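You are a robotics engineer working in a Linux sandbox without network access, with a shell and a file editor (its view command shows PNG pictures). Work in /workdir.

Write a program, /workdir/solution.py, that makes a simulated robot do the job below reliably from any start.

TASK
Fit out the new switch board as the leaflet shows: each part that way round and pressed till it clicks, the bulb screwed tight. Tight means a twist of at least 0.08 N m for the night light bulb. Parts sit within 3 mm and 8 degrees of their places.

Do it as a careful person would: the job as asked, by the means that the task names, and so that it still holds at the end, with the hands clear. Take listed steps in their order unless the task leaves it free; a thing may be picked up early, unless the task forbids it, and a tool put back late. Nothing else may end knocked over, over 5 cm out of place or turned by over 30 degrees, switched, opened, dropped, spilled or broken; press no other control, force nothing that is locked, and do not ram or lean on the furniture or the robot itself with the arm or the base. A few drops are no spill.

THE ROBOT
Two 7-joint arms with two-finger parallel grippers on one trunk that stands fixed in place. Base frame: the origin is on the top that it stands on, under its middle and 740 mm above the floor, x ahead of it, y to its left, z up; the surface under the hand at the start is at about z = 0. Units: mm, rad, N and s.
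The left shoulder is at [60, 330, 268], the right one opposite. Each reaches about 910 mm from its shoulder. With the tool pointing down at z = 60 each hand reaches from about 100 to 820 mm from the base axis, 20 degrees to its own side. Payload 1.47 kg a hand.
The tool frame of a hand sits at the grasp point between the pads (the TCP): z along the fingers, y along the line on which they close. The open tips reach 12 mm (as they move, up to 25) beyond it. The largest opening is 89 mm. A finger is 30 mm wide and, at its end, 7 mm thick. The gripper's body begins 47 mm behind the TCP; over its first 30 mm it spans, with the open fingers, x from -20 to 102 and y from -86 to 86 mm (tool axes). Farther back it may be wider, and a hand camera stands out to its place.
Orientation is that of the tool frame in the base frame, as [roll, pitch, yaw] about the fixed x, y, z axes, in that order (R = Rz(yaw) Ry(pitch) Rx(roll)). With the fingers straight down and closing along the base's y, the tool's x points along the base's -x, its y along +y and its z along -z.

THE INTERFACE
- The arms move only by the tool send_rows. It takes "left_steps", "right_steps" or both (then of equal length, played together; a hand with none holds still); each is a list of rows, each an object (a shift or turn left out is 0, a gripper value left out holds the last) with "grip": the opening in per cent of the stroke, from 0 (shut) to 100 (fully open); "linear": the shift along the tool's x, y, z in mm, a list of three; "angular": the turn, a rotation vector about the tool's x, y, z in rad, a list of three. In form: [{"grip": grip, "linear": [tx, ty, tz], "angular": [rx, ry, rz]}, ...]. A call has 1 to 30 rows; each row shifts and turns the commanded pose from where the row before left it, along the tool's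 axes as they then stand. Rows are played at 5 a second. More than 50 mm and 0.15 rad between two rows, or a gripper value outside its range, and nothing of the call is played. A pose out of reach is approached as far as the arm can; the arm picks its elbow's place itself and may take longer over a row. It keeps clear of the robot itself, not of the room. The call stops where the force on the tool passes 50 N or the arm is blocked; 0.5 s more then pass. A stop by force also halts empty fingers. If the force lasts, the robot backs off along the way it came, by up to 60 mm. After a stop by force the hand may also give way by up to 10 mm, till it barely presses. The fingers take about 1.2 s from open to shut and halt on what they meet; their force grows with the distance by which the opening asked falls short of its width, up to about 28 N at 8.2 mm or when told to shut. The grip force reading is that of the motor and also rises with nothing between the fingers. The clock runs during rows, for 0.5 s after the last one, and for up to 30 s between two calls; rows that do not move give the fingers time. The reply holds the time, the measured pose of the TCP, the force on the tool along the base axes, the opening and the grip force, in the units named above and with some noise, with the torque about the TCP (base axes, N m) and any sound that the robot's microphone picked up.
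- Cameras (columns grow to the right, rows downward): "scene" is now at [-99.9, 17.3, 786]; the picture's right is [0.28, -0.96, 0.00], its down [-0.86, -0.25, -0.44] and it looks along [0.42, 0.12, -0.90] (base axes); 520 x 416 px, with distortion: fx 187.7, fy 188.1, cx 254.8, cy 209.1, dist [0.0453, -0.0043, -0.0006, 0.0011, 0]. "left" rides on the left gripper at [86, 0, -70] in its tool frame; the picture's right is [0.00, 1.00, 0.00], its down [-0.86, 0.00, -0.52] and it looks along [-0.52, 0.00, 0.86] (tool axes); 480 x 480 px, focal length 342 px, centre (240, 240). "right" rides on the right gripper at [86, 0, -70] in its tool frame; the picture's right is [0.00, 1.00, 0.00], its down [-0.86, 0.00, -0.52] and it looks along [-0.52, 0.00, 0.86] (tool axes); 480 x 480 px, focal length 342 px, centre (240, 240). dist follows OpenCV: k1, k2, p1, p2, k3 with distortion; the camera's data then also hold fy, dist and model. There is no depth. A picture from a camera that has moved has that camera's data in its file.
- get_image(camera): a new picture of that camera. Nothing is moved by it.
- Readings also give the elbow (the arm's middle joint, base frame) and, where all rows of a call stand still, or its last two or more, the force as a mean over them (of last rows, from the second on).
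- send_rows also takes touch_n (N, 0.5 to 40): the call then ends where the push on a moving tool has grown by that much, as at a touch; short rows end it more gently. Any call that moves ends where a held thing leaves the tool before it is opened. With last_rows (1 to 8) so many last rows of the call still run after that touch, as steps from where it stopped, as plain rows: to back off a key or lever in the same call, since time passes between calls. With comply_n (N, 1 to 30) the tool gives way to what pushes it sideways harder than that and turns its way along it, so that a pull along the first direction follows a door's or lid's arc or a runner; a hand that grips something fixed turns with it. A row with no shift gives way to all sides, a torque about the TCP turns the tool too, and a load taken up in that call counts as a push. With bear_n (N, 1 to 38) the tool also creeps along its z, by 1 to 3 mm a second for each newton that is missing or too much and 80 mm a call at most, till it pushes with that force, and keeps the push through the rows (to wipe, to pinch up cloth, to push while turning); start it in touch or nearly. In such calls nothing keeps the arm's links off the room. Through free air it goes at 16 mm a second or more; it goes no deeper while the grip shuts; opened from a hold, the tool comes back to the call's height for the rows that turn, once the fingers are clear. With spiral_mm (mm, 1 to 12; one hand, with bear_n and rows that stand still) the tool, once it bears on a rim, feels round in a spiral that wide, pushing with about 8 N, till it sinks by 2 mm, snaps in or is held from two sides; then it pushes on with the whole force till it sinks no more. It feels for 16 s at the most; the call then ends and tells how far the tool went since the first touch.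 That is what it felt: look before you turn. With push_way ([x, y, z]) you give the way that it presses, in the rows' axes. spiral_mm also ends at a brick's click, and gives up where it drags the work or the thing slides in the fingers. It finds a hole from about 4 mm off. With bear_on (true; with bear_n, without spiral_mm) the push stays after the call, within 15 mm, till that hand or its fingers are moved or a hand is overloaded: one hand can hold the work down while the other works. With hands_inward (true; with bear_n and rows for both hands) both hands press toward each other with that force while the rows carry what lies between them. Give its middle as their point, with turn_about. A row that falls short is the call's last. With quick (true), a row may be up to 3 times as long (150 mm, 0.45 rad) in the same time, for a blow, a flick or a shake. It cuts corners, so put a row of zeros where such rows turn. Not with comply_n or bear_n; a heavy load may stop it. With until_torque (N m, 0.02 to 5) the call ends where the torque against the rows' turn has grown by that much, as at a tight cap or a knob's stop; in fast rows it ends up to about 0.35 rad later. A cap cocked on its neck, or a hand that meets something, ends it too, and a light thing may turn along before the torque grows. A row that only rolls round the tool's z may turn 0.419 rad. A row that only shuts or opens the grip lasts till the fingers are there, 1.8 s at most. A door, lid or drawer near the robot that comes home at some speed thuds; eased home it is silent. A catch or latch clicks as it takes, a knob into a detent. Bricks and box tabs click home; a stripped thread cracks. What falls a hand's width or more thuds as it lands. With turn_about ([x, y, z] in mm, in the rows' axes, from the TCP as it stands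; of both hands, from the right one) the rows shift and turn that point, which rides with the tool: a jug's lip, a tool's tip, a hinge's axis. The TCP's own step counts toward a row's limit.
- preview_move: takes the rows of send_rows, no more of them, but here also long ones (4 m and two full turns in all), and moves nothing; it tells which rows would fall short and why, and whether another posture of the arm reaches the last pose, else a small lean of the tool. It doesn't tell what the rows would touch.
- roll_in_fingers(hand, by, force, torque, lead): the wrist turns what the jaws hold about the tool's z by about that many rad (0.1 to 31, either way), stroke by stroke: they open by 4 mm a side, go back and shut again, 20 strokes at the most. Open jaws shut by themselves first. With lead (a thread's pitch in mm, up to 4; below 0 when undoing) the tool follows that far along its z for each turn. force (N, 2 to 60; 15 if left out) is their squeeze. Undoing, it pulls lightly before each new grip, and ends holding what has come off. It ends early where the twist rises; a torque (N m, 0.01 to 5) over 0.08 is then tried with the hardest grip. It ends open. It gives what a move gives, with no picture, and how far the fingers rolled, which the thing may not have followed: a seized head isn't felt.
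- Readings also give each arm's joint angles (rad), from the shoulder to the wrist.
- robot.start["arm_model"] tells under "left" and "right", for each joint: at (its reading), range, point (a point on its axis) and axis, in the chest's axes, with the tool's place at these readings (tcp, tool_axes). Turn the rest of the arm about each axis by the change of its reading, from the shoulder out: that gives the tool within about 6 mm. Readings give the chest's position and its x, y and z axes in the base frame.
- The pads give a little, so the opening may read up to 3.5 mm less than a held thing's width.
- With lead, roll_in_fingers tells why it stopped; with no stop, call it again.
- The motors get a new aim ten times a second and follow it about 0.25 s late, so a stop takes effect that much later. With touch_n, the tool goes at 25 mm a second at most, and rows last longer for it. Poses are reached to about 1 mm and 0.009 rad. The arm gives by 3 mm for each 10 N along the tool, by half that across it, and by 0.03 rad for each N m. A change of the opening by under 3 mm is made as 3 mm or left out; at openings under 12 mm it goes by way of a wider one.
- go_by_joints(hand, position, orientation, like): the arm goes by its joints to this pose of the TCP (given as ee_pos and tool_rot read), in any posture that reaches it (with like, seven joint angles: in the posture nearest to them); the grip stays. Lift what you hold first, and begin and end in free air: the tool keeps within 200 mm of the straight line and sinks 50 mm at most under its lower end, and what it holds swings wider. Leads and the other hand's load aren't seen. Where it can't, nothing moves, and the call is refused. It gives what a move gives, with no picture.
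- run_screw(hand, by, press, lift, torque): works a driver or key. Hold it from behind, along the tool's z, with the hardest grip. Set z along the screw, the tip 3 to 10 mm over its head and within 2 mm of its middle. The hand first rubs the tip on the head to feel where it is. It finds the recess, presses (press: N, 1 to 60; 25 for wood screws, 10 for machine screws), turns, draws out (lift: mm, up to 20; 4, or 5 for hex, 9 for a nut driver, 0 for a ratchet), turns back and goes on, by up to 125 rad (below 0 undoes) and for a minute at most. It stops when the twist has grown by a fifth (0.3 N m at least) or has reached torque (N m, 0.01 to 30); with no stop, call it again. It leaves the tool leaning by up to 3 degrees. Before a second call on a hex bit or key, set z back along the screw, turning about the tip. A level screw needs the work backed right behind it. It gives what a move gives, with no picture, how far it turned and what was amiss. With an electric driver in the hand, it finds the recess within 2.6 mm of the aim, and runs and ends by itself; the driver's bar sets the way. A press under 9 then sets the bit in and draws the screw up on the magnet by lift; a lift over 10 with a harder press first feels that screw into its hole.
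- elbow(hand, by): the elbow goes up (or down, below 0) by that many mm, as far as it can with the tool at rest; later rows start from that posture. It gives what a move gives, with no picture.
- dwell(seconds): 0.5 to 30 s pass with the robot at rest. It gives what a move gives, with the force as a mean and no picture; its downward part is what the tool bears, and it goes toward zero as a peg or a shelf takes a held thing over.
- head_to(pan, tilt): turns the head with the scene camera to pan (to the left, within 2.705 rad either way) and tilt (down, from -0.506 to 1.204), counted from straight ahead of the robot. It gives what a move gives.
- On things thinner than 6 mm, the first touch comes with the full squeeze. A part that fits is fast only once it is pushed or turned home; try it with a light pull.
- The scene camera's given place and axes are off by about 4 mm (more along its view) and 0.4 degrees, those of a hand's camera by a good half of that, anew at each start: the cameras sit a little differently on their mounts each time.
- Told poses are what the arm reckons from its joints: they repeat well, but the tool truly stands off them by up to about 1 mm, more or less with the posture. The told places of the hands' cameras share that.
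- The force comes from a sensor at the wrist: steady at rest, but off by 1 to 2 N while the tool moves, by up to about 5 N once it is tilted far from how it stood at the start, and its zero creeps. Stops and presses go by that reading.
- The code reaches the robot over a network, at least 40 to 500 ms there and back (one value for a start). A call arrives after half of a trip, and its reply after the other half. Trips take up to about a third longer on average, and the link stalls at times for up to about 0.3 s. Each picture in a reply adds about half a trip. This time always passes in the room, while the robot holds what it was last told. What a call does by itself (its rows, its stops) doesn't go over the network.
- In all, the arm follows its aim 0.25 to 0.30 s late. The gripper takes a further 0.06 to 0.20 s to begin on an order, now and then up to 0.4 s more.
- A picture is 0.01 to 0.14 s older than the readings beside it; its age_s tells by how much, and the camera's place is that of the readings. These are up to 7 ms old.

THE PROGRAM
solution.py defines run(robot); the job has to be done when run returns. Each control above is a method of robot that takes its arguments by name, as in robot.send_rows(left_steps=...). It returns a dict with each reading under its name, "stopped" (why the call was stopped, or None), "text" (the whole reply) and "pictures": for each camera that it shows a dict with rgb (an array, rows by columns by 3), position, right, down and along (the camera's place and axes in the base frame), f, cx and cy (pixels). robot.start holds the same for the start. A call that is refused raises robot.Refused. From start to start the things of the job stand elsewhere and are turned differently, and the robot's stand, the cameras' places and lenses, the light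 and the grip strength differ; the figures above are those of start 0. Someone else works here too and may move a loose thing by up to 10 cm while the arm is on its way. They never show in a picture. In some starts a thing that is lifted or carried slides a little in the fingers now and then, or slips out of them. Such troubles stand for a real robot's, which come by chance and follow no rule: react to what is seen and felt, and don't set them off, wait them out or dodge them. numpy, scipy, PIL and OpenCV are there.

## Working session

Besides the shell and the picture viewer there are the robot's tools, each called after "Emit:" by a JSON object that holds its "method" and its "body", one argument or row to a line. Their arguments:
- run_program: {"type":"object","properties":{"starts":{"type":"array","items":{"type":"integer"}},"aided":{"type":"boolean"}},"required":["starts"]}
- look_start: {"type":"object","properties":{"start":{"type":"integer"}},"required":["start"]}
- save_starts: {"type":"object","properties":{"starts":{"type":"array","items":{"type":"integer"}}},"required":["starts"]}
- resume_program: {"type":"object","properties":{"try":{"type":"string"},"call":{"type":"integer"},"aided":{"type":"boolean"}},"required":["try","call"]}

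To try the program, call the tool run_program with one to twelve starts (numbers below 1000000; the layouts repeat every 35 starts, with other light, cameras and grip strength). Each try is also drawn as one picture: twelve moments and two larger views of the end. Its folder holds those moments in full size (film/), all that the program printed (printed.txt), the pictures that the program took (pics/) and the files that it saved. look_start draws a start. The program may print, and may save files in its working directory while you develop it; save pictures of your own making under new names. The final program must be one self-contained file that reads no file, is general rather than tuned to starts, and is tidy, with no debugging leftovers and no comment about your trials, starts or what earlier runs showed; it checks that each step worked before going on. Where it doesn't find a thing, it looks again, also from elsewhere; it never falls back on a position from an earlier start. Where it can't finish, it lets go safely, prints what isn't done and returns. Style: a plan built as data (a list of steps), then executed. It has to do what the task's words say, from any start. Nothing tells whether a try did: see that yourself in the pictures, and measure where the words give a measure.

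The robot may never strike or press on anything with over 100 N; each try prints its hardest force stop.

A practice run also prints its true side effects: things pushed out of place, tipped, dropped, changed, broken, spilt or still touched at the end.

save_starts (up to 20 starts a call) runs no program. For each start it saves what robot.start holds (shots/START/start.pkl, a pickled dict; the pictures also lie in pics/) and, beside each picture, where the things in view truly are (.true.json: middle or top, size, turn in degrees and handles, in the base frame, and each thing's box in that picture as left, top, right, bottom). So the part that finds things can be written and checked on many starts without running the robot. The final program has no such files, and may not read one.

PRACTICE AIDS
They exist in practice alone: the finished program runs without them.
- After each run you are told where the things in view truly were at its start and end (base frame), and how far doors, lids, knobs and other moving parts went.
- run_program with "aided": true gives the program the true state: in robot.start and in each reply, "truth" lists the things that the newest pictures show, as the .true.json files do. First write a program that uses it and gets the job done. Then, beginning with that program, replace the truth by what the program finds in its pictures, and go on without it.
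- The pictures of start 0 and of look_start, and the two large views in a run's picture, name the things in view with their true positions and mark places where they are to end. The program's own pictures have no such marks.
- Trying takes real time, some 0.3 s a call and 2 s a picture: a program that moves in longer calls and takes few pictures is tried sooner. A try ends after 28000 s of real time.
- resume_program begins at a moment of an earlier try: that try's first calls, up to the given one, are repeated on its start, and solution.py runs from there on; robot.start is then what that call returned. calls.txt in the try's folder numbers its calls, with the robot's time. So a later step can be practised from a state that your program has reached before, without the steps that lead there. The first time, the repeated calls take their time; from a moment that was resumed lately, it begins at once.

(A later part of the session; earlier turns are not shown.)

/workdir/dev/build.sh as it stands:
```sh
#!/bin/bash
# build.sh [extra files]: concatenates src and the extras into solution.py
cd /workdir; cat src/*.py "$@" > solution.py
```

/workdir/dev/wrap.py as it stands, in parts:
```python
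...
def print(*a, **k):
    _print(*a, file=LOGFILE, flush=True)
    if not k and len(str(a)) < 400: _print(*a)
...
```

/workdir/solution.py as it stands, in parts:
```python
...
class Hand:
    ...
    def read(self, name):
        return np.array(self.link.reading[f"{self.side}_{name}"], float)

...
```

```bash
cd /workdir && sed -n 1360,1790p solution.py
```

```text
# ---------------------------------------------------------------------------- grips

STEEPEST_LEAN = math.radians(66)
HOVER = 62.0                    # how high the hand stops over its aim
SHOVE = 45.0                    # how far a part is pushed out of a tight place
EASY = 15.0                     # a move that costs more is made only for want of a better one
KNOB_FALL = 9.0                 # the knob is too small to be turned over and set right down on the bench
ROUND_FLATS = 14                # a ribbed round part rolls in the fingers unless it is gripped on a flat
PLAYS = (7.0, 4.0, 2.2)         # how far each open finger may stand off a part


@dataclass
class Grips:
    """The ways to grip a kind of part: the tool's poses in the part's frame."""
    poses: np.ndarray
    widths: np.ndarray
    costs: np.ndarray


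def grips_on(kind, body):
    """The grips on one place of a part: the tool's pose, the width between the pads, and the cost."""
    width, length, low, high = body
    size = np.array([width, length, high - low])
    flats = ROUND_FLATS if kind.is_round else 4
    ways = [(heading(np.pi / 2 + 2 * np.pi * k / flats), Z) for k in range(flats)]
    if kind is not FUSE and body is kind.body:
        ways += [(Z, X), (-Z, X)]
    for across, up in ways:
        beside, centre = np.cross(up, across), Z * (low + high) / 2
        span, breadth, height = abs(np.array([across, beside, up])) @ size
        if kind.is_round:
            span, breadth, height = width, 6.0, 6.0 if across[2] else height
        if across[2]:
            span, centre = 2 * kind.shape.half[2], kind.shape.middle
        if span > STROKE - 10:
            continue
        face = centre + along(-beside * breadth / 2, beside * breadth / 2, 2)[0][:, None]
        face = (face + along(-up * height / 2, up * height / 2, 1.5)[0]).reshape(-1, 3)
        wider = kind.shape.edge[abs((kind.shape.edge - centre) @ across) > span / 2 + 1]
        for tips in tip_poses(axes(across, -up, centre), breadth, 15 if kind.is_round or across[2] else 7.5):
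            covered = between_pads(tips, face, -1)
            share = covered.mean() * max(1, breadth * height / 700)
            least = 0.55 + 0.4 * abs(across[2]) if kind.is_round else 0.14
            if share > least and not between_pads(tips, wider, 2).any():
                off_centre = abs((face[covered].mean(0) - centre) @ beside)
                cost = 3 * (1 - min(share, 0.8)) + 0.05 * off_centre + 0.02 * abs((tips[:3, 3] - centre) @ tips[:3, 0])
                yield tips @ shift(z=-tip_reach(span)), span, cost + 3 * abs(across[2]) + 4 * (body is kind.stub)


def tip_poses(square, breadth, step):
    """Poses of the finger tips near the one that comes squarely to the middle of a face of this breadth."""
    if breadth > STROKE:
        return [square @ shift(aside, 0, 4 - abs(lean) * PAD_WIDTH / 2) @ turn(Y * lean)
                for lean in np.radians((-15, -7.5, 0, 7.5, 15)) for aside in (0, -20, 20, -45, 45, -75, 75)]
    return [square @ turn(Y * lean) @ shift(aside, 0, depth) for lean in np.radians(np.arange(-180, 180, step))
            for aside in (0, -4, 4, -8, 8) for depth in (-9, -7, -5, -2, 1, 4, 8)]


def between_pads(tips, points, grow):
    """Which points lie between the pads, grown by so much, if the finger tips are at this pose."""
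    local = carry(inverse(tips), points)
    return (abs(local[:, 0]) < PAD_WIDTH / 2 + grow) & (local[:, 2] < grow)


@functools.lru_cache(None)
def grips_of(kind):
    found = [grip for body in (kind.body, kind.stub) if body for grip in grips_on(kind, body)]
    poses, widths, costs = map(np.array, zip(*found))
    return Grips(poses, widths.round(), costs - costs.min())


def tightness(room, tools, balls, thing):
    """For each pose of the tool, the cost of how near its balls come to anything but this thing."""
    doubt = 1.2 + 0.035 * np.minimum(np.linalg.norm(balls[:, [0, 2]] - (0, 20), axis=1), 150)
    return crowding((room.gaps(carry_balls(tools, balls), [thing]) / doubt).min(1) - 1, 2.5)


def lean_of(tools):
    return np.arccos(np.clip(-tools[:, 2, 2], -1, 1))


def grip_costs(room, thing, pose, among=True):
    """For each grip of a thing at a pose: what it costs for want of room, and how far the fingers may open."""
    grips = grips_of(thing.kind)
    tools = pose @ grips.poses
    lean = lean_of(tools)
    costs, openings = np.full(len(tools), math.inf), grips.widths.copy()
    for width, play in itertools.product(np.unique(grips.widths), PLAYS):
        which = np.flatnonzero(among & (lean < STEEPEST_LEAN) & (grips.widths == width) & (costs > 3 / play))
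        shut = hand_balls(width)
        balls = np.vstack([hand_balls(width + 2 * play), shut[shut[:, 3] == PAD_THICKNESS / 2]])
        cost = tightness(room, tools[which], balls, thing) + 3 / play
        better = cost < costs[which]
        costs[which[better]], openings[which[better]] = cost[better], width + 2 * play
    return costs + lean + 0.5 * lean ** 2, openings


@dataclass
class End:
    """One end of a move: the thing's pose, the fingers' opening, and the posture that hovers over it."""
    pose: np.ndarray
    opening: float
    hover: np.ndarray


@dataclass
class Move:
    cost: float
    hand: Hand
    grip: np.ndarray
    width: float
    source: End
    target: End


def plan_move(room, hands, thing, source, goals):
    """The best way, if any, to carry a thing from a pose to one of the goals in one grip, rather by the first hand."""
    grips, options, best = grips_of(thing.kind), [], None
    at_source, openings = grip_costs(room, thing, source)
    at_source += grips.costs
    for goal in goals:
        lean = lean_of(goal @ grips.poses)
        guess = np.where(lean < STEEPEST_LEAN, at_source, math.inf)
        among = guess < min(np.sort(guess)[min(4000 // len(goals), len(guess) - 1)], 100)
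        at_goal, goal_openings = grip_costs(room, thing, goal, among)
        costs = at_source + at_goal
        while np.isfinite(costs.min()):
            k = costs.argmin()
            options.append((costs[k], k, goal, goal_openings[k]))
            costs[np.sum(grips.poses[:, :3, :3] * grips.poses[k, :3, :3], (1, 2)) > 2.94] = math.inf
    for cost, k, goal, goal_opening in sorted(options, key=lambda option: option[0])[:40]:
        here, there = source @ grips.poses[k], goal @ grips.poses[k]
        for hand, reluctance in zip(hands, (0.0, 1.5)):
            if best and cost + reluctance + 1.0 > best.cost:
                continue
            first_cost, first = hand.reach([shift(z=HOVER) @ here, here])
            if np.isfinite(first_cost):
                second_cost, second = hand.reach([shift(z=HOVER) @ there, there], goal_opening, first)
                total = cost + reluctance + first_cost + second_cost
                if total < (best.cost if best else math.inf):
                    best = Move(total, hand, grips.poses[k], grips.widths[k],
                                End(source, openings[k], first), End(goal, goal_opening, second))
    return best


def ways_aside(room, hands, thing):
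    """Moves that lay a thing on a free spot, the right way up if it will stand so; the handiest come first."""
    kind, spots = thing.kind, room.spots()
    space = np.minimum(room.space(spots), room.inset(spots) - 30) - kind.shape.radius
    above = np.column_stack([spots + 200 * Z, np.zeros(len(spots))])
    columns = np.vstack([hand.arm.link_balls[hand.arm.link == 0] for hand in hands])
    headroom = np.minimum(room.space(above[:, :3]), ball_gaps(above, columns))
    cost = crowding(space - 15, 80) + 2 * crowding(headroom, 220) + np.linalg.norm(spots - thing.middle, axis=1) / 900
    cost += np.min([hand.awkwardness(spots) + hand.awkwardness(room.board.middle) for hand in hands], 0)
    rests = [UPRIGHT] * (kind not in (FUSE, BULB)) + [kind.rests[0], ON_SIDE, ON_END]
    rests += [rest for rest in kind.odd_rests if rest[2, :3] @ thing.pose[2, :3] > 0.99]
    for _ in range(4):
        spot = spots[cost.argmin()]
        cost[np.linalg.norm(spots - spot, axis=1) < 150] = math.inf
        for rest in rests:
            fall = shift(z=KNOB_FALL * (kind is KNOB and rest[2, :3] @ thing.pose[2, :3] < 0.7))
            goals = [fall @ lying(kind, rest, spot, yaw) for yaw in np.radians(np.arange(0, 360, 60))]
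            for _ in range(4):
                move = plan_move(room, hands, thing, thing.pose, goals)
                if move is None:
                    break
                yield move
                goals = [goal for goal in goals if goal is not move.target.pose]


@dataclass
class Shove:
    """A stroke of the shut fingers that moves a thing, from behind it or bearing on its top."""
    first: np.ndarray
    last: np.ndarray
    on_top: bool


def shoves(room, thing, way):
    """The shoves that move a thing along a direction, each after its cost."""
    balls, side, back = hand_balls(0), np.cross(Z, way), inverse(thing.pose)
    leans = [0 * Z] + [slope * toward for slope in (0.25, 0.6, 1.2) for toward in (way, -way, side, -side)]
    contacts = [(way, aside * side, False) for aside in (0, -11, 11)] + [(side, 0 * Z, False), (side, -10 * way, True)]
    for (closing, offset, on_top), sign, lean in itertools.product(contacts, (1, -1), leans):
        first = axes(sign * closing, lean - Z, thing.middle + offset) @ shift(z=-tip_reach(0))
        first[2, 3] += thing.bottom + 5 - (carry(first, balls[:, :3])[:, 2] - balls[:, 3]).min()
        outward, room_wanted = (Z, 0) if on_top else (-way, 3)
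        while (thing.kind.shape.distance(carry(back @ first, balls[:, :3])) - balls[:, 3]).min() < room_wanted:
            first[:3, 3] += (1 + room_wanted) * outward
        track = np.array([shift(*way * distance) @ first for distance in np.linspace(0, SHOVE, 4)])
        cost = tightness(room, track, balls, thing).max() + 2 * np.linalg.norm(lean) + 0.1 * abs(offset @ side)
        yield cost + 1.5 * (closing is side and not on_top), Shove(first, track[-1], on_top)


def plan_shove(room, hands, thing):
    """A good way, not always the same, to get a thing into the open: the hand, its hovering posture, the shove."""
    def space(*offsets):
        return min(room.space(points + offset, [thing]).min() for offset in offsets)

    points, options = carry(thing.pose, thing.kind.shape.edge[::3]), []
    for way in map(heading, np.radians(np.arange(0, 360, 30) + CHANCE.uniform(0, 30))):
        end = way * SHOVE
        if space(0.2 * end, 0.5 * end, end) > min(space(0), 3) - 1.5 and room.inset(thing.middle + end) > 40:
            gain = (min(space(end, end + 50 * Z, end + 100 * Z), 40) + min(space(0.5 * end), 40)) / 10
            options += [(cost - gain + CHANCE.uniform(0, 2), shove) for cost, shove in shoves(room, thing, way)]
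    best = (math.inf,)
    for cost, shove in sorted(options, key=lambda option: option[0])[:40]:
        for hand in hands:
            if cost + 2 < best[0]:
                effort, hover = hand.reach([shove.first @ shift(z=-HOVER), shove.first, shove.last], 0)
                best = cheapest([best, (cost + effort, hand, hover, shove)])
    if len(best) == 1:
        raise Trouble(f"there is no room to get at the {thing.kind.name}")
    return best[1:]


# ---------------------------------------------------------------------------- recognising things

@dataclass
class Guess:
    score: float
    thing: Thing


def weigh(views, kind, pose, others):
    """The guess that a thing of this kind is at this pose, with the evidence of the views."""
    thing = Thing(kind, pose)
    ratings = [rate(view, kind.shape, pose, others) for view in views]
    zooms = np.array([view.zoom(thing.middle) * rating.shown for view, rating in zip(views, ratings)])
    thing.zoom, thing.match = zooms.max(), zooms @ [rating.match for rating in ratings] / (zooms.sum() + 1e-6)
    return Guess(sum(rating.score for rating in ratings), thing)


def home_in(views, shape, pose, step, others=()):
    """From the best pose of a scan in steps of so many mm, the pose that fits best."""
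    middle = carry(pose, shape.middle)
    near = [about(middle, Z * k * step / shape.radius) @ pose for k in np.linspace(-1.2, 1.2, 7)]
    _, pose = scan(views, shape, near, disc(1.3 * step, step / 4), step / 4, others)[0]
    return refine(views, shape, pose, FLAT, others)


def best_first(guesses):
    return sorted(guesses, key=lambda guess: -guess.score)


def find_board(views, room):
    """The best guess at the board, which is sought round the largest beige patches."""
    places = []
    for view in views:
        ground = view.ground_map(BOARD_TOP)
        labels, count = ndimage.label(grown(grown(view.colour("beige") > 0.3, 2), -2) & (room.inset(ground) > 0))
        for label in 1 + np.argsort(-np.bincount(labels.ravel(), minlength=count + 1)[1:])[:3]:
            place = ground[labels == label].mean(0)
            if (labels == label).sum() > 2000 * view.zoom(place) ** 2:
                places += [place] * all(math.dist(place, other) > 50 for other in places)
    poses = [lying(BOARD, UPRIGHT, place, yaw) for place in places for yaw in np.radians(np.arange(0, 360, 10))]
    guesses = []
    for _, pose in scan(views, BOARD.shape, poses, disc(90, 12), 12)[:4]:
        for way_round in (UPRIGHT, turn(Z * np.pi)):
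            guesses.append(weigh(views, BOARD, home_in(views, BOARD.shape, pose @ way_round, 12), ()))
    return best_first(guesses)[0].thing if guesses else None


def find_leaflet(views, room):
    """The best guess at the leaflet, which stands behind the board."""
    poses = [room.board.pose @ shift(0, 260) @ turn(Z * yaw) for yaw in np.radians(np.arange(-32, 33, 4))]
    shifts = np.array([room.board.pose[:3, :2] @ (x, y) for x in range(-420, 421, 12) for y in range(-108, 109, 12)])
    guesses = [weigh(views, LEAFLET, home_in(views, LEAFLET.shape, pose, 12, room.things), room.things)
               for _, pose in scan(views, LEAFLET.shape, poses, shifts, 12, room.things)[:4]]
    return best_first(guesses)[0].thing


def strange_pixels(view, room):
    """The pixels that show something not yet known on the bench, the board or the block."""
    board, blocks = [room.board], room.loose([BLOCK])
    tinted = (abs(view.redness) > 0.13) | (abs(view.yellowness) > 0.16)
    on_bench = tinted | (view.contrast > 1.7 * view.faint) | (view.shade > 0.3) | (view.shade < -0.8)
    on_bench &= (room.inset(view.ground_map(0)) > 0) & ~view.cover(board + blocks, 3)
    beige = (view.yellowness > 0.1) & (view.redness < view.yellowness)
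    fittings = view.cover(board, 3, ["white", "black"]) | (view.cover(board, 3, ["spot"]) & (view.shade < 0) & ~tinted)
    on_board = view.cover(board, -1) & ~beige & ~fittings
    on_block = view.cover(blocks, -2) & (view.colour("brown") < -0.5)
    out_of_place = [(view.colour(name) > 0) & ~view.cover(room.things, 3, [name]) for name in ("black", "red", "brown")]
    on_parts = view.cover(room.seated(), 4) & grown(grown(np.any(out_of_place, 0), 3), -3)
    strange = (on_bench | on_board | on_block | on_parts) & view.free
    known = view.cover(room.others(*board, *blocks), 4) & ~on_parts
    known |= view.cover(view.screens, 4) | view.cover(room.loose([LEAFLET]), 9)
    return ndimage.binary_fill_holes(grown(grown(strange & ~known, 2), -2)) & ~known


def floors_at(view, pixel, room):
    """The heights at which a thing that shows at this pixel may rest."""
    raised = BOARD.floors + BLOCK.floors
    return [0] + [height for height in raised if height in room.floors(view.ground(pixel, height + 15))]


def on_floor(view, thing, floor):
    """The pose at which a thing would show in the same place if it rested at this height."""
    sight = thing.middle - view.eye
    return shift(*sight * (floor - thing.bottom) / sight[2]) @ thing.pose


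def recognise(views, pixel, room, kinds, rests):
    """Guesses, the best first, at which of the kinds shows at a pixel of the last view, lying as rests(kind) allows."""
    view, others, rough = views[-1], room.things, []
    floors = floors_at(view, pixel, room)
    for kind in kinds:
        shape = kind.shape
        near = view.index(pixel + disc(max(10, shape.radius / 4), 2)[:, :2] * view.zoom(view.ground(pixel, 15)))
        if view.colours[[shape.colour[0], SIDE_OF[shape.colour[0]]]][:, near].max(0).mean() < -0.7:
            continue
        step = max(3.0, shape.radius / 13)
        shifts = np.vstack([disc(0.75 * shape.radius, step) + view.ground(pixel, floor) - view.ground(pixel, 0)
                            for floor in floors])
        for rest in rests(kind):
            place = view.ground(pixel, carry(lying(kind, rest, (0, 0), 0), shape.middle)[2])
            repeats = 1 if abs(rest[2, 2]) < 0.99 else kind.repeats or 100
            poses = [lying(kind, rest, place, yaw)
                     for yaw in np.arange(0, 2 * np.pi / repeats, min(0.21, 2 * step / shape.radius))]
            found = distinct(scan(views, shape, poses, shifts, step, others))
            rough += [(score, kind, pose, step) for score, pose in found[:4]]
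    guesses = []
    for _, kind, pose, step in sorted(rough, key=lambda entry: -entry[0])[:12]:
        pose = home_in(views, kind.shape, pose, step, others)
        guesses.append(weigh(views, kind, pose, others))
        if len(views) > 1:
            guesses.append(weigh(views, kind, refine(views, kind.shape, pose, TUMBLED, others), others))
            guesses[-1].score -= 0.12 * abs(guesses[-1].score)
    for thing, floor in itertools.product([guess.thing for guess in best_first(guesses)[:4]], floors):
        if abs(floor - thing.bottom) > 3:
            pose = refine(views, thing.kind.shape, on_floor(view, thing, floor), FLAT, others)
            guesses.append(weigh(views, thing.kind, pose, others))
    return best_first(guess for guess in guesses if room.has_room_for(guess.thing))


def distinct(ranked):
    """Those of the ranked (score, pose) that are turned well away from every better one."""
    kept = []
    for score, pose in ranked:
        if all(gap(pose, other)[1] > 0.5 for _, other in kept):
            kept.append((score, pose))
    return kept


def alike(a, b):
    """Whether two things are of a kind and turned much the same way."""
    if a.kind is not b.kind or a.kind is BULB or a.kind is KNOB and a.pose[2, 2] < 0.9:
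        return a.kind is b.kind and a.pose[:3, 2] @ b.pose[:3, 2] > 0.9
    return any(gap(a.pose, pose)[1] < 0.4 for pose in twins(b.kind, b.pose))


def twins(kind, pose):
    """The poses at which a thing looks as it does at the given one."""
    count = kind.repeats or 12
    return [pose @ turn(Z * 2 * np.pi * k / count) for k in range(count)]


def refit(view, thing, room, reach, spread=FLAT):
    """The thing as this view shows it, sought within so many mm of where it was."""
    shape, others = thing.kind.shape, room.others(thing)
    step = max(reach / 6, 1.0)
    pose = scan([view], shape, [thing.pose], disc(reach, step), step, others)[0][1]
    pose = refine([view], shape, pose, spread, others)
    return pose, rate(view, shape, pose, others)


def is_gone(view, thing, room):
    """Whether the view shows nothing where a thing, which the room no longer lists, was well seen before."""
    bare = strange_pixels(view, room)[view.cover([thing])].mean() < 0.1
    return bare and thing.zoom > 0.5 and refit(view, thing, room, 6)[1].match < 0.3


def review(view, room, but=()):
    """Check the known things against a view: place them better, or forget those that are gone or were a guess."""
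    if not room.seated():
        pose, rating = refit(view, room.board, room, 2, (2, 2, 0, 0, 0, 0.005))
        if rating.shown > 0.3 and rating.edges > 0.6:
            room.set_board(pose)
    for thing in room.loose((*PARTS, BLOCK)):
        if thing not in but and view.shows(carry(thing.pose, thing.kind.shape.corners)).any():
            pose, rating = refit(view, thing, room, 4)
            zoom = view.zoom(thing.middle) * rating.shown
            if rating.shown > 0.4 and zoom > 0.5 and rating.match < 0.25 or thing.zoom < min(zoom, 0.5):
                room.forget(thing)
            elif zoom > thing.zoom:
                thing.pose, thing.zoom, thing.match = pose, zoom, rating.match
                if not room.credible(thing):
                    room.forget(thing)


def notice(view, room):
    """Seek the missing things among what the view shows and is not yet known."""
    first_survey = room.unknown > 0
    zoom = view.focal[0] / np.linalg.norm(view.ground_map(15) - view.eye, axis=-1)
    untried = zoom > 0.5
    for _ in range(20):
        if not room.missing():
            break
        depth = cv2.distanceTransform(strange_pixels(view, room).astype(np.uint8), cv2.DIST_L2, 3) * untried / zoom
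        row, column = np.unravel_index(depth.argmax(), depth.shape)
        if depth[row, column] < 7:
            break
        untried &= np.hypot(*(np.indices(depth.shape).T - (row, column)).T) > 18 * zoom[row, column]
        kinds, rests = ((*PARTS, BLOCK), usual_rests) if first_survey else (room.missing(), all_rests)
        for guess in recognise([view], np.array([column, row]), room, kinds, rests)[:1]:
            if room.credible(guess.thing) and guess.thing.zoom > 0.25 * view.zoom(guess.thing.middle):
                room.things.append(guess.thing)


def identify(views, thing, room):
    """Guesses, the best first, at what the close views show where a thing seemed to be."""
    pixel, shape = views[-1].pixels(thing.middle), thing.kind.shape
    guesses = [weigh(views, thing.kind, refine(views, shape, thing.pose, FLAT, room.things), room.things)]
    searches = [([thing.kind], all_rests), ([thing.kind] * (len(views) > 1), leaning_rests),
                ([kind for kind in room.missing(room.loose()) if kind not in (thing.kind, BLOCK)], all_rests)]
    for kinds, rests in searches:
        guesses = best_first(guesses + recognise(views, pixel, room, kinds, rests))
        if guesses[0].thing.match > 0.6:
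            break
    return guesses


# ---------------------------------------------------------------------------- looking round

CLOSE_LOOK, BOARD_LOOK, WIDE_LOOK = 185.0, 330.0, 440.0     # distances of the camera
SLANTS = {0.43: 0.0, 0.15: 0.5, 0.75: 1.0}                  # angles of the line of sight, and what they cost


def viewpoint(target, distance, azimuth, slant):
    """The pose of the tool from which its camera has the target a little above the picture's middle."""
    sight = heading(azimuth) * math.sin(slant) - Z * math.cos(slant)
```

```bash
cd /workdir && sed -n 1790,2000p solution.py
```

```text
    sight = heading(azimuth) * math.sin(slant) - Z * math.cos(slant)
    return axes(heading(azimuth), sight, target - distance * sight) @ turn(-0.11 * X) @ inverse(CAMERA)


class Scout:
    """Moves the cameras about and keeps the picture of the room up to date."""

    def __init__(self, robot):
        self.link, self.room = Link(robot), Room()
        left, right = (Hand(self.link, self.room, side) for side in ("left", "right"))
        left.other, right.other = right, left
        self.hand = left            # the hand at work
        self.close_views = []       # the latest close looks at a part
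        self.bad_places = []        # where an attempt has failed

    @property
    def hands(self):
        return self.hand, self.hand.other

    def use(self, hand):
        """Make room for a hand by parking the other."""
        hand.other.travel(hand.other.parking)
        self.hand = hand
        return hand

    def best_viewpoint(self, hand, target, distance, shunned):
        """The cost of a look at the target and the posture for it, away from the shunned places of the eye."""
        options, best = [], (math.inf, None)
        for azimuth, (slant, cost) in itertools.product(np.radians(np.arange(0, 360, 45)), SLANTS.items()):
            tool = viewpoint(target, distance, azimuth, slant)
            eye = carry(tool, CAMERA[:3, 3])
            sight = np.linspace(target, eye, 12)[2:-2]
            cost += sum(8 * max(1 - math.dist(unit(eye - target), unit(other - target)) / 0.7, 0) for other in shunned)
            cost += 8 * (self.room.space(sight, self.room.loose()).min() < 8)
            options.append((cost, tool, np.column_stack([sight, np.full(len(sight), 25)])))
        for cost, tool, sight in sorted(options, key=lambda option: option[0]):
            if cost + 0.5 < best[0]:
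                effort, posture = hand.reach([tool])
                if np.isfinite(effort):
                    arms = np.vstack([hand.arm.balls(posture)[hand.arm.link < 5], hand.other.balls(hand.other.parking)])
                    cost += effort + 8 * (ball_gaps(sight, arms).min() < 0)
                    best = cheapest([best, (cost, posture)])
        return best

    def look_at(self, target, distance, shunned=(), hands=None):
        """Take a picture of a place with the hand that is best suited."""
        best = (math.inf, None, None)
        for farther, hand in itertools.product((1.0, 1.4), hands or self.hands):
            cost = 5 * (farther - 1) + 3 * (hand is not self.hand) + hand.awkwardness(self.room.board.middle)
            if cost + 0.5 < best[0]:
                effort, posture = self.best_viewpoint(hand, target, distance * farther, shunned)
                best = cheapest([best, (cost + effort, hand, posture)])
        if best[1] is None:
            raise Trouble("no camera can be brought over the place")
        hand = self.use(best[1])
        hand.travel(best[2])
        hand.set_opening(STROKE)
        return hand.look()

    def scene_view(self):
        picture = self.link.picture("scene")
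        view = View(picture, told_camera(picture))
        view.block_out(np.vstack([hand.balls() for hand in self.hands]))
        self.room.judge_colours(view)
        return view

    def glimpse_board(self):
        """Find roughly where the board is, turning the head and the hands if need be; gives the hands' views."""
        room = self.room
        views = [self.scene_view()] + [hand.look() for hand in self.hands]
        for hand in self.hands:
            hand.rise(max(room.unknown + 70 - hand.pose[2, 3], 0))
        for swing in (0, 0.7, -1.4, 0.7):
            if swing:
                self.turn_cameras(swing)
                views = [self.scene_view()]
            views += [hand.look() for hand in self.hands]
            board = find_board(views, room)
            if board and board.match > 0.25:
                room.set_board(board.pose)
                return views[-2:]
        raise Trouble("the board is not in sight")

    def turn_cameras(self, angle):
        for hand in self.hands:
            hand.glide(about(carry(hand.aim, 40 * X), Z * angle) @ hand.aim, touch_n=TOUCH)
        if "head pan, tilt" in self.link.reading:
            pan, tilt = self.link.reading["head pan, tilt"]
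            self.link.call("head_to", pan=float(np.clip(pan + angle, -2.7, 2.7)), tilt=tilt)

    def get_bearings(self):
        """Find the board and the leaflet, keeping the hands above anything that may stand on the bench."""
        room = self.room
        views, board = self.glimpse_board(), room.board
        for hand in self.hands:
            hand.choose_parking()
        self.use(min(self.hands, key=lambda hand: hand.awkwardness(board.middle)
                     + math.dist(hand.arm.shoulder, board.middle) / 500))
        view = self.look_at(carry(board.pose, (0, 40, 20)), WIDE_LOOK + 30)
        board = find_board([view], room)
        if board is None or board.match < 0.5:
            raise Trouble("the board is not where it seemed to be")
        room.set_board(board.pose)
        views = [view, *views, self.scene_view()]
        leaflet = find_leaflet(views, room)
        if leaflet.match < 0.15:
            raise Trouble("the leaflet is not in sight")
        leaflet.pose = refine(views[:-1], LEAFLET.shape, leaflet.pose, FLAT, room.things)
        room.things.append(leaflet)
        room.unknown = 80.0
        notice(view, room)

    def sweep(self, around, enough):
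        """Look over the bench, from a place outward, until enough has been found."""
        room = self.room
        spots = room.spots()
        spots = spots[room.space(spots, room.others(*room.loose([LEAFLET]))) > 10]
        wanted = np.exp(-np.sum((spots - around) ** 2, 1) / 380 ** 2)
        nearness = np.exp(-np.sum((spots[:, None] - spots) ** 2, -1) / 130 ** 2)
        eyes = []
        for _ in range(10):
            if enough():
                return
            k = (nearness @ wanted * wanted ** 0.2).argmax()
            wanted *= 1 - 0.8 * nearness[k]
            try:
                view = self.look_at(spots[k], WIDE_LOOK, [eye for eye in eyes if math.dist(eye, spots[k]) < 520])
            except Trouble:
                continue
            review(view, room)
            notice(view, room)
            eyes.append(view.eye)
            seen = [view.shows(spots + offset, room.loose([LEAFLET])) for offset in (25 * X, -25 * X, 25 * Y, -25 * Y)]
            wanted[np.all(seen, 0) & (np.linalg.norm(spots - view.eye, axis=1) < 620)] *= 0.03

    def survey(self):
        """Find where the parts lie."""
        room = self.room
        self.sweep(room.board.middle, lambda: not room.missing([thing for thing in room.loose() if thing.zoom < 0.4]))
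        room.unknown = 0.0

    def inspect(self, thing):
        """Look closely at what seems to be this thing, from more sides while it is in doubt; gives what it is."""
        room, hands = self.room, self.hands
        views = self.close_views = []
        from_behind = [thing.middle + 100 * Z - 30 * thing.pose[:3, 2]] * int(thing.pose[2, 2] < 0.7)
        try:
            while len(views) < 4:
                distance = max(CLOSE_LOOK, 2.3 * thing.kind.shape.radius)
                views.append(self.look_at(thing.middle, distance, [view.eye for view in views] or from_behind, hands))
                hands = [self.hand]
                review(views[-1], room, [thing])
                room.forget(thing)
                if is_gone(views[-1], thing, room):
                    room.lose(thing)
                    notice(views[-1], room)
                    return None
                best, *others = identify(views, thing, room)
                thing = best.thing
                room.things.append(thing)
                rival = next((guess.score for guess in others if not alike(guess.thing, thing)), 0)
                plain = lies_flat(thing) and not self.troubled(thing.middle)
                sure = thing.match > 0.7 - 0.05 * len(views) and best.score > 1.08 * rival
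                if sure and (plain or len(views) > 1) or thing.match < 0.2 + 0.07 * len(views):
                    break
        except Trouble:
            if not views:
                thing.match = 0.0
        if thing.match < 0.45:
            room.forget(thing)
            room.mirages.append(thing.middle)
            return None
        notice(views[-1], room)
        return thing

    def look_for_obstacle(self, place):
        """See whether a part lies, unknown so far, at a place where something seems to be in the way."""
        room = self.room
        view = self.look_at(place, (CLOSE_LOOK + BOARD_LOOK) / 2, [place + 100 * Z + CHANCE.normal(0, 30, 3)])
        review(view, room)
        room.lost_at = place * (1, 1, 0)
        notice(view, room)

    def troubled(self, place):
        """How many attempts have failed near a place."""
        return sum(math.dist(place[:2], other[:2]) < 60 for other in self.bad_places)

    def find(self, kind):
        """A loose part of this kind, seen from close by."""
        room = self.room
        if room.lost_at is not None and room.loose([kind]):
            self.sweep(room.lost_at, lambda: kind not in room.missing())
        for _ in range(6):
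            if not room.loose([kind]):
                self.sweep(room.board.middle if room.lost_at is None else room.lost_at, lambda: room.loose([kind]))
            if room.loose([kind]):
                thing = max(room.loose([kind]), key=lambda thing: thing.match - self.troubled(thing.middle))
            else:
                thing = min(room.loose(), key=lambda thing: thing.zoom * thing.match, default=None)
            thing = thing and self.inspect(thing)
            if thing and thing.kind is kind:
                room.lost_at = None
                return thing
        raise Trouble(f"the {kind.name} is nowhere to be seen")


# ---------------------------------------------------------------------------- fitting the parts

HARDEST_PRESS = 38.0
MOST_TURN = math.radians(8)
BULB_TORQUE, BULB_LEAD, BULB_OPENING = 0.125, 3.0, 38.0
```

```bash
cd /workdir && sed -n 2000,2450p solution.py
```

```text
BULB_TORQUE, BULB_LEAD, BULB_OPENING = 0.125, 3.0, 38.0
SNUG = (0.5, 0.2, 0.5, 0, 0.003, 0)         # how far a part may be off in the fingers, along the tool's axes
SLID = (3, 0.2, 3, 0, 0.03, 0)              # the same once it has slid
IN_SEAT = (0.5, 0.5, 2, 0.02, 0.02, 0.01)   # how far it may be off in its seat
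STEADY = (2, 2, 1.5, 0.003, 0.003, 0.006)   # how far the board may be off


class Fitter(Scout):
    """Carries the parts to their seats and makes them fast."""

    def __init__(self, robot):
        super().__init__(robot)
        self.move = None        # the move under way
        self.imprint = None     # how the load looked when it was gripped
        self.balked = False     # whether the last load got to its seat but not into it

    # ------------------------------------------------------------ picking up and putting down

    def confirm(self, thing):
        """From the hand that hovers over a thing, see that it still lies there, and just where."""
        view = self.hand.look()
        spread = (3, 3, 0.3, 0, 0, 0.1) if lies_flat(thing) else TUMBLED
        pose, rating = refit(view, thing, self.room, 6)
        if rating.shown < 0.3:
            return
        if rating.edges < 0.45 or math.dist(Thing(thing.kind, pose).middle, thing.middle) > 5:
            self.room.lose(thing)
            raise Trouble(f"the {thing.kind.name} is not where it was")
        thing.pose = refine([*self.close_views, view], thing.kind.shape, thing.pose, spread, self.room.others(thing))

    def take_hold(self, thing):
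        """See how a thing sits in the fingers that have just closed on it."""
        hand, shape, others, tool = self.hand, thing.kind.shape, self.room.others(thing), self.hand.pose
        meant, seen = inverse(self.move.grip), inverse(tool) @ thing.pose
        middle = carry(meant, shape.middle)
        offset = (carry(seen, shape.middle) - middle) * (1, 0, 1)
        pose = tool @ shift(*offset) @ about(middle, rotation_vector(seen @ self.move.grip) * Y) @ meant
        view = hand.look()
        thing.pose = refine([view], shape, across_sight(view, shape, pose, tool, 2.5, others), SNUG, others, frame=tool)
        hand.load, hand.hold, self.imprint = thing, inverse(tool) @ thing.pose, imprint(view, thing, others)

    def pick(self, thing, move):
        hand, self.move = self.use(move.hand), move
        hand.travel(move.source.hover)
        hand.set_opening(STROKE)
        self.confirm(thing)
        hand.set_opening(move.source.opening)
        grip = thing.pose @ move.grip
        if not (hand.glide(shift(z=HOVER - 10) @ grip) and hand.glide(grip, touch_n=TOUCH)):
            raise Trouble(f"the fingers met something on their way to the {thing.kind.name}")
        hand.set_opening(0)
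        if not move.width - (10 if abs(move.grip[2, 1]) > 0.9 else 3.5) < hand.opening < move.width + 2.5:
            hand.set_opening(move.source.opening)
            raise Trouble(f"the fingers did not close squarely on the {thing.kind.name}")
        self.take_hold(thing)
        if not hand.rise(15, touch_n=15):
            self.check_load()
            self.lower(move.source.opening)
            raise Trouble(f"the {thing.kind.name} does not come up")
        hand.rise(HOVER - 15)
        self.check_load()

    def check_load(self):
        hand = self.hand
        if hand.opening < min(self.move.width - 10, 0.6 * self.move.width):
            thing, hand.load = hand.load, None
            self.room.lose(thing)
            raise Trouble(f"the {thing.kind.name} has slipped out of the fingers")

    def let_go(self, opening):
        hand = self.hand
        hand.set_opening(opening)
        hand.load = None
        hand.rise(HOVER)

    def lower(self, opening):
        """Set the load down on whatever is under it."""
        self.hand.rise(-self.hand.load.bottom - 2, step=2, touch_n=4)
        self.let_go(opening)

    def put_down(self, end):
        """Set the load down at one end of the move."""
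        hand = self.hand
        hand.travel(end.hover)
        self.check_load()
        self.see_hold(hand.look())
        hand.glide(shift(z=5) @ end.pose @ inverse(hand.hold), touch_n=TOUCH)
        hand.glide(shift(z=-1) @ end.pose @ inverse(hand.hold), step=1.2, touch_n=4)
        self.let_go(end.opening)

    def set_aside(self, thing, seats=(), limit=math.inf):
        """Lay a thing aside, if possible where it can be gripped for one of these seats; tells whether it moved."""
        best = (limit, None)
        for move in itertools.islice(ways_aside(self.room, self.hands, thing), 16):
            onward = plan_move(self.room, self.hands, thing, move.target.pose, seats) if seats else move
            best = cheapest([best, (max(move.cost, onward.cost if onward else 100), move)])
            if best[0] < EASY:
                break
        move = best[1]
        if move:
            self.pick(thing, move)
            self.put_down(move.target)
            thing.pose = shift(z=-thing.bottom) @ thing.pose
        return bool(move)

    def shove(self, thing):
        """Push or drag a thing into the open with the shut fingers."""
        hand, hover, shove = plan_shove(self.room, self.hands, thing)
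        stroke = (shove.last - shove.first)[:3, 3]
        self.use(hand).set_opening(0)
        hand.travel(hover)
        if shove.on_top:
            if hand.glide(shift(z=3) @ shove.first, touch_n=TOUCH):
                hand.bear(2)
                hand.bear(3, shift(*stroke) @ hand.aim, touch_n=10)
        elif hand.glide(shove.first, touch_n=TOUCH):
            hand.glide(shove.last, step=3, touch_n=TOUCH)
            hand.glide(shift(*-0.1 * stroke) @ hand.aim)
        thing.pose = shift(*(hand.pose - shove.first)[:2, 3]) @ thing.pose
        hand.glide(hand.aim @ shift(z=-HOVER), touch_n=TOUCH)

    def make_room(self, thing, seats=()):
        """Get a thing out of an awkward place: lay it aside, or else a neighbour of it, or else push it away."""
        room = self.room
        if self.troubled(thing.middle) < 4 and self.set_aside(thing, seats):
            return
        for other in room.loose():
            if other is not thing and other in room.things and separation(other, thing) < 25:
                other = self.inspect(other)
                if other and self.set_aside(other):
                    return
        if thing in room.things:
            self.shove(thing)
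            self.inspect(thing)

    def fetch(self, kind, seat):
        """Pick up a part with a grip that will do for its seat, first moving it or others if need be."""
        room = self.room
        for moved in range(6):
            thing, seated = self.find(kind), Thing(kind, room.board.pose @ seat)
            in_the_way = [other for other in room.loose() if other is not thing and separation(other, seated) < 8]
            if in_the_way:
                other = self.inspect(in_the_way[0])
                if other:
                    self.make_room(other)
                continue
            seats, move = twins(kind, seated.pose), None
            if self.troubled(thing.middle) < 2 and (kind is not KNOB or thing.pose[2, 2] > 0.9):
                move = plan_move(room, self.hands, thing, thing.pose, seats)
            if move is None:
                self.make_room(thing, seats)
            elif move.cost < EASY or moved or not self.set_aside(thing, seats, move.cost):
                self.pick(thing, move)
                return thing
        raise Trouble(f"the {kind.name} cannot be gripped so that it goes into its seat")

    # ------------------------------------------------------------ setting in

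    def see_hold(self, view):
        """See whether the load has slid in the fingers, and where to."""
        def agreement(pose):
            distance, angle = gap(pose @ shift(*self.imprint.middle), thing.pose @ shift(*self.imprint.middle))
            return np.divide(*edges_found(view, self.imprint, pose)) - 0.003 * distance - 0.3 * angle

        hand, thing = self.hand, self.hand.load
        tool = hand.pose
        if thing.kind is BULB:
            starts, spread = [across_sight(view, BULB.shape, thing.pose, tool, 12)], (2, 0.2, 2, 0, 0.003, 0)
        else:
            poses = [about(thing.middle, tool[:3, 1] * angle) @ thing.pose for angle in np.radians(range(-24, 25, 4))]
            found = scan([view], self.imprint, poses, disc(18, 1.5, tool[:3, 0], tool[:3, 2]), 1.5)
            starts, spread = [pose for _, pose in found], SLID
        slid = max((refine([view], self.imprint, pose, spread, frame=tool) for pose in starts), key=agreement)
        if agreement(slid) > agreement(thing.pose) + 0.08:
            thing.pose, hand.hold = slid, inverse(tool) @ slid

    def see_pointer(self, view):
        """See whether the knob has rolled in the fingers, and how far."""
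        hand, knob = self.hand, self.hand.load
        roll = pointer_turn(view, knob.pose)
        if roll:
            knob.pose, hand.hold = knob.pose @ turn(Z * roll), hand.hold @ turn(Z * roll)
            self.imprint = imprint(view, knob, ())

    def stands_out(self, view, thing, most):
        """By how much, up to most, a part is seen to stand out of its seat; None if it is not seen there."""
        shape, others = thing.kind.shape, self.room.others(thing)
        lifts = np.vstack([disc(1, 1) + Z * z for z in np.arange(-1, most + 1)])
        pose = refine([view], shape, scan([view], shape, [thing.pose], lifts, 1, others)[0][1], IN_SEAT, others)
        rating = rate(view, shape, pose, others)
        if rating.match < 0.35 or thing.kind is KNOB and abs(pointer_turn(view, pose)) > MOST_TURN:
            return None
        return pose[2, 3] - thing.pose[2, 3]

    def see_seat(self, view, seat):
        """Measure where the board is, most exactly at this seat."""
        room, board = self.room, self.room.board
        near = refine([view], BOARD.shape, board.pose, STEADY, room.others(board))
        far, rating = refit(view, board, room, 5, STEADY)
        _, pose = cheapest([(-0.55, board.pose), (-rate(view, BOARD.shape, near, room.others(board)).edges, near),
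                            (0.05 - rating.edges, far)])
        room.set_board(levelled(pose, seat[:3, 3] + 15 * Z))

    def has_entered(self, seat):
        """Whether the load, as it was last seen to sit in the fingers, stands straight and well down in its seat."""
        thing = self.hand.load
        off = inverse(self.room.board.pose @ seat) @ thing.pose
        return off[2, 3] < thing.kind.entry - 2.5 and off[2, 2] > 0.98

    def line_up(self, seat, height, within):
        """Bring the load to a height over its seat."""
        hand = self.hand
        goal = shift(z=height) @ self.room.board.pose @ seat
        for lift in (0, 0.6, 0, 0.6):
            if not hand.glide(shift(z=lift) @ goal @ inverse(hand.hold), touch_n=TOUCH):
                self.check_load()
                raise Trouble(f"the {hand.load.kind.name} met something over its seat")
            if math.dist(hand.load.pose[:2, 3], goal[:2, 3]) < within:
                break

    def push_in(self, seat):
        """From over its seat, push the load in as far as the grip allows; tells whether it has gone in."""
        hand, kind, clicks = self.hand, self.hand.load.kind, self.link.clicks
        for height in (kind.entry + 8, kind.entry + 2.5):
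            self.check_load()
            view = hand.look()
            self.see_hold(view)
            if kind is KNOB:
                self.see_pointer(view)
            self.see_seat(view, seat)
            self.line_up(seat, height, 0.25 * (height - kind.entry))
        for _ in range(2):
            hand.bear(min(8, kind.push), comply_n=3)
        if not self.has_entered(seat):
            if "it sank" in hand.bear(min(12, 2 * kind.push), spiral_mm=3) and kind is BULB:
                return True
        for force in (16, 24, 30):
            if force <= kind.push and self.link.clicks == clicks and self.has_entered(seat):
                hand.bear(force, comply_n=3)
        if self.link.clicks == clicks:
            self.check_load()
            self.see_hold(hand.look())
        return self.link.clicks > clicks or self.has_entered(seat)

    def seat(self, thing, seat):
        thing.seat, thing.pose = seat, self.room.board.pose @ seat

    def set_in(self, kind, seat):
        """Fetch a part, push it into its seat, and let go."""
        if self.balked:
            self.balked = False
            self.look_for_obstacle(carry(self.room.board.pose @ seat, kind.entry * Z))
        thing = self.fetch(kind, seat)
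        hand, room, move = self.hand, self.room, self.move
        seat = min(twins(kind, seat), key=lambda twin: gap(room.board.pose @ twin, move.target.pose)[1])
        hand.travel(move.target.hover)
        self.balked = True
        for _ in range(2):
            if self.push_in(seat):
                self.balked = False
                self.let_go(move.target.opening)
                self.seat(thing, seat)
                return thing
            hand.rise(30)
        raise Trouble(f"the {kind.name} does not go into its seat")

    def reach_down(self, point, lines, opening):
        """Hover, fingers down and closing along one of the lines, over a point; gives the tool's pose there."""
        options = []
        for hand, line in itertools.product(self.hands, lines):
            tool = axes(line, -Z, point)
            cost, posture = hand.reach([shift(z=HOVER) @ tool, tool], opening)
            if np.isfinite(cost):
                cost += crowding(self.room.gaps(carry_balls(tool, hand_balls(opening)[-20:])).min() - 5, 30)
                options.append((cost + 3 * (hand is not self.hand) + 0.2 * abs(posture[6]), hand, tool, posture))
        if not options:
            raise Trouble("no hand can reach the part from above")
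        _, hand, tool, posture = cheapest(options)
        self.use(hand).travel(posture)
        return tool

    def hover_over(self, thing, point, lines, opening):
        """Hover over a point of a part that stands in its seat; gives the tool's pose at the point."""
        lines = [thing.pose[:3, :3] @ line for line in lines]
        tool = self.reach_down(carry(thing.pose, point), lines, STROKE)
        self.hand.set_opening(STROKE)
        view = self.hand.look()
        self.see_seat(view, thing.seat)
        if self.stands_out(view, thing, thing.kind.entry) is None:
            self.room.lose(thing)
            raise Trouble(f"the {thing.kind.name} does not stand in its seat")
        self.hand.set_opening(opening)
        tool[:3, 3] = carry(thing.pose, point)
        return tool

    def press(self, thing):
        """Press on a part with the finger tips till it clicks; gives how far it still stands out of its seat."""
        point, line, opening = thing.kind.press
        tool = self.hover_over(thing, point + Z * tip_reach(opening), (line, -line), opening)
        hand, clicks = self.hand, self.link.clicks
        hand.glide(shift(z=thing.kind.entry + 8) @ tool)
        hand.glide(tool, touch_n=TOUCH)
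        for force in (15, 24, 32, HARDEST_PRESS, HARDEST_PRESS):
            if self.link.clicks == clicks:
                hand.bear(force, comply_n=3)
        height = hand.pose[2, 3] - tool[2, 3]
        hand.rise(HOVER)
        return height

    def fit(self, kind, place):
        """Set a part in its seat and press it till it clicks."""
        clicks = self.link.clicks
        thing = self.set_in(kind, shift(*place))
        if self.link.clicks == clicks and abs(self.press(thing)) > (2.0 if self.link.clicks == clicks else 3.5):
            thing.seat = None
            raise Trouble(f"the {kind.name} did not click home")
        if self.link.clicks == clicks:
            print(f"The {kind.name} is pressed right home, but no click was heard.")

    def screw_in(self, kind, place, depth):
        """Stand the bulb in its holder and turn it, down by the depth of its thread, till it is tight."""
        thing = self.set_in(kind, shift(*place) @ shift(z=depth))
        lines = [heading(angle) for angle in np.radians(np.arange(0, 360, 45))]
        for _ in range(3):
            tool = self.hover_over(thing, 50 * Z, lines, BULB_OPENING)
            tight = self.hand.glide(tool, touch_n=TOUCH) and any(self.roll(12.0) for _ in range(3))
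            self.let_go(BULB_OPENING)
            self.hand.set_opening(STROKE)
            self.seat(thing, shift(*place))
            height = self.stands_out(self.hand.look(), thing, depth + 2)
            if height is None:
                break
            if tight and height < 3:
                return
            self.seat(thing, shift(*place) @ shift(z=height))
        self.room.lose(thing)
        raise Trouble(f"the {kind.name} does not come tight")

    def roll(self, angle):
        """Turn the bulb between the fingers; tells whether it has come tight."""
        hand = self.hand
        reply = hand.act("roll_in_fingers", hand=hand.side, by=angle, torque=BULB_TORQUE, lead=BULB_LEAD)
        hand.aim = hand.pose
        return "torque asked for" in reply["text"]

    # ------------------------------------------------------------ ending

    def check(self):
        """See from above, with the hands well clear, that every part sits in its seat."""
        room, eyes = self.room, []
        doubtful = room.seated()
        while doubtful and len(eyes) < 3:
            view = self.look_at(room.board.middle, BOARD_LOOK, eyes)
            eyes.append(view.eye)
            self.see_seat(view, UPRIGHT)
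            doubtful = [thing for thing in doubtful if self.stands_out(view, thing, 2) is None]
        if doubtful:
            raise Trouble("not seen in its seat: " + ", ".join(thing.kind.name for thing in doubtful))

    def back_off(self):
        """After a trouble: lift the hand clear and put back what it holds."""
        hand = self.hand
        self.bad_places.append(self.move.source.pose[:3, 3] if hand.load else hand.pose[:3, 3])
        if hand.pose[2, 3] < 110:
            hand.rise(HOVER)
        try:
            if hand.load:
                self.check_load()
                self.put_down(self.move.source)
        finally:
            if hand.load:
                self.lower(self.move.source.opening)


def across_sight(view, shape, pose, tool, reach, others=()):
    """The best pose for a gripped shape that may have slid so far across the line of sight."""
    way = unit(np.cross(tool[:3, 1], carry(pose, shape.middle) - view.eye))
    return scan([view], shape, [pose], np.outer(np.arange(-reach, reach + 0.1, 0.5), way), 0.5, others)[0][1]


def pointer_turn(view, pose):
    """By what angle the knob's pointer is seen to be turned from where this pose has it."""
    poses = [pose @ turn(Z * angle) for angle in np.radians(np.arange(-45, 46, 3))]
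    near = scan([view], POINTER, poses, disc(0.6, 0.3), 0.5)[0][1]
    fine = adjust([view], POINTER, lambda x, view: (near @ nudge(x), view.pose), (0.4, 0.4, 0, 0, 0, 0.2), (2, 2, 1.5))
    before, after = (np.divide(*edges_found(view, POINTER, at)) for at in (pose, near @ nudge(fine)))
    return rotation_vector(inverse(pose) @ near)[2] + fine[5] if after > before + 0.25 else 0.0


def separation(a, b):
    """How near a's edges come to b, or to the way down to it."""
    points = carry(inverse(b.pose) @ a.pose, a.kind.shape.edge)
    return min(b.kind.shape.distance(points - b.pose[2, :3] * height).min() for height in (0, 25, 50))


# ---------------------------------------------------------------------------- the plan

ATTEMPTS = 7
SETBACKS = (Trouble, ArithmeticError, LookupError, ValueError)      # a picture may show too little to reckon with


@dataclass
class Step:
    what: str
    action: object
    arguments: tuple = ()


# The leaflet's steps in its order; the places are those of the parts' own origins, in the board's frame.
FITTING = [
    Step("fit the circuit breaker", Fitter.fit, (BREAKER, (-88, BACK_ROW, POCKET_FLOOR))),
    Step("fit the left fuse carrier", Fitter.fit, (FUSE, (-33, BACK_ROW, 36))),
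    Step("fit the right fuse carrier", Fitter.fit, (FUSE, (14, BACK_ROW, 36))),
    Step("fit the left switch module", Fitter.fit, (SWITCH, (-85, FRONT_ROW, POCKET_FLOOR))),
    Step("fit the right switch module", Fitter.fit, (SWITCH, (-43, FRONT_ROW, POCKET_FLOOR))),
    Step("fit the socket module", Fitter.fit, (SOCKET, (12, FRONT_ROW, POCKET_FLOOR))),
    Step("fit the fan speed module", Fitter.fit, (FAN, (78, FRONT_ROW, POCKET_FLOOR))),
    Step("fit the face frame", Fitter.fit, (FRAME, (0, FRONT_ROW, 22))),
    Step("fit the fan speed knob", Fitter.fit, (KNOB, (78, FRONT_ROW, 41))),
    Step("screw in the night light bulb", Fitter.screw_in, (BULB, (78, BACK_ROW, 26), 9.0)),
]
PLAN = [
    Step("find the board and the leaflet", Fitter.get_bearings),
    Step("find the parts", Fitter.survey),
    *FITTING,
    Step("check the board", Fitter.check),
]


def carry_out(fitter, step):
    """Attempt a step until it works; tells whether it did."""
    for _ in range(ATTEMPTS):
        try:
            step.action(fitter, *step.arguments)
            return True
        except SETBACKS as trouble:
            print(f"{step.what}: {trouble}")
        try:
            fitter.back_off()
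        except SETBACKS as trouble:
            print(f"backing off: {trouble}")
    return False


def run(robot):
    fitter = Fitter(robot)
    for number, step in enumerate(PLAN):
        if not carry_out(fitter, step):
            print("Not done:", "; ".join(step.what for step in PLAN[number:]))
            return
    print("The switch board is fitted out.")
```

```bash
cd /workdir && dev/build.sh && cp solution.py dev/final_039.py && grep -nE "truth|open\(|pickle|imwrite|savez" solution.py; python3 -c "import ast;ast.parse(open('/workdir/solution.py').read());print('ok')"; python3 -m pyflakes solution.py 2>/dev/null; tail -12 solution.py
```

```text
ok
        except SETBACKS as trouble:
            print(f"backing off: {trouble}")
    return False


def run(robot):
    fitter = Fitter(robot)
    for number, step in enumerate(PLAN):
        if not carry_out(fitter, step):
            print("Not done:", "; ".join(step.what for step in PLAN[number:]))
            return
    print("The switch board is fitted out.")
```

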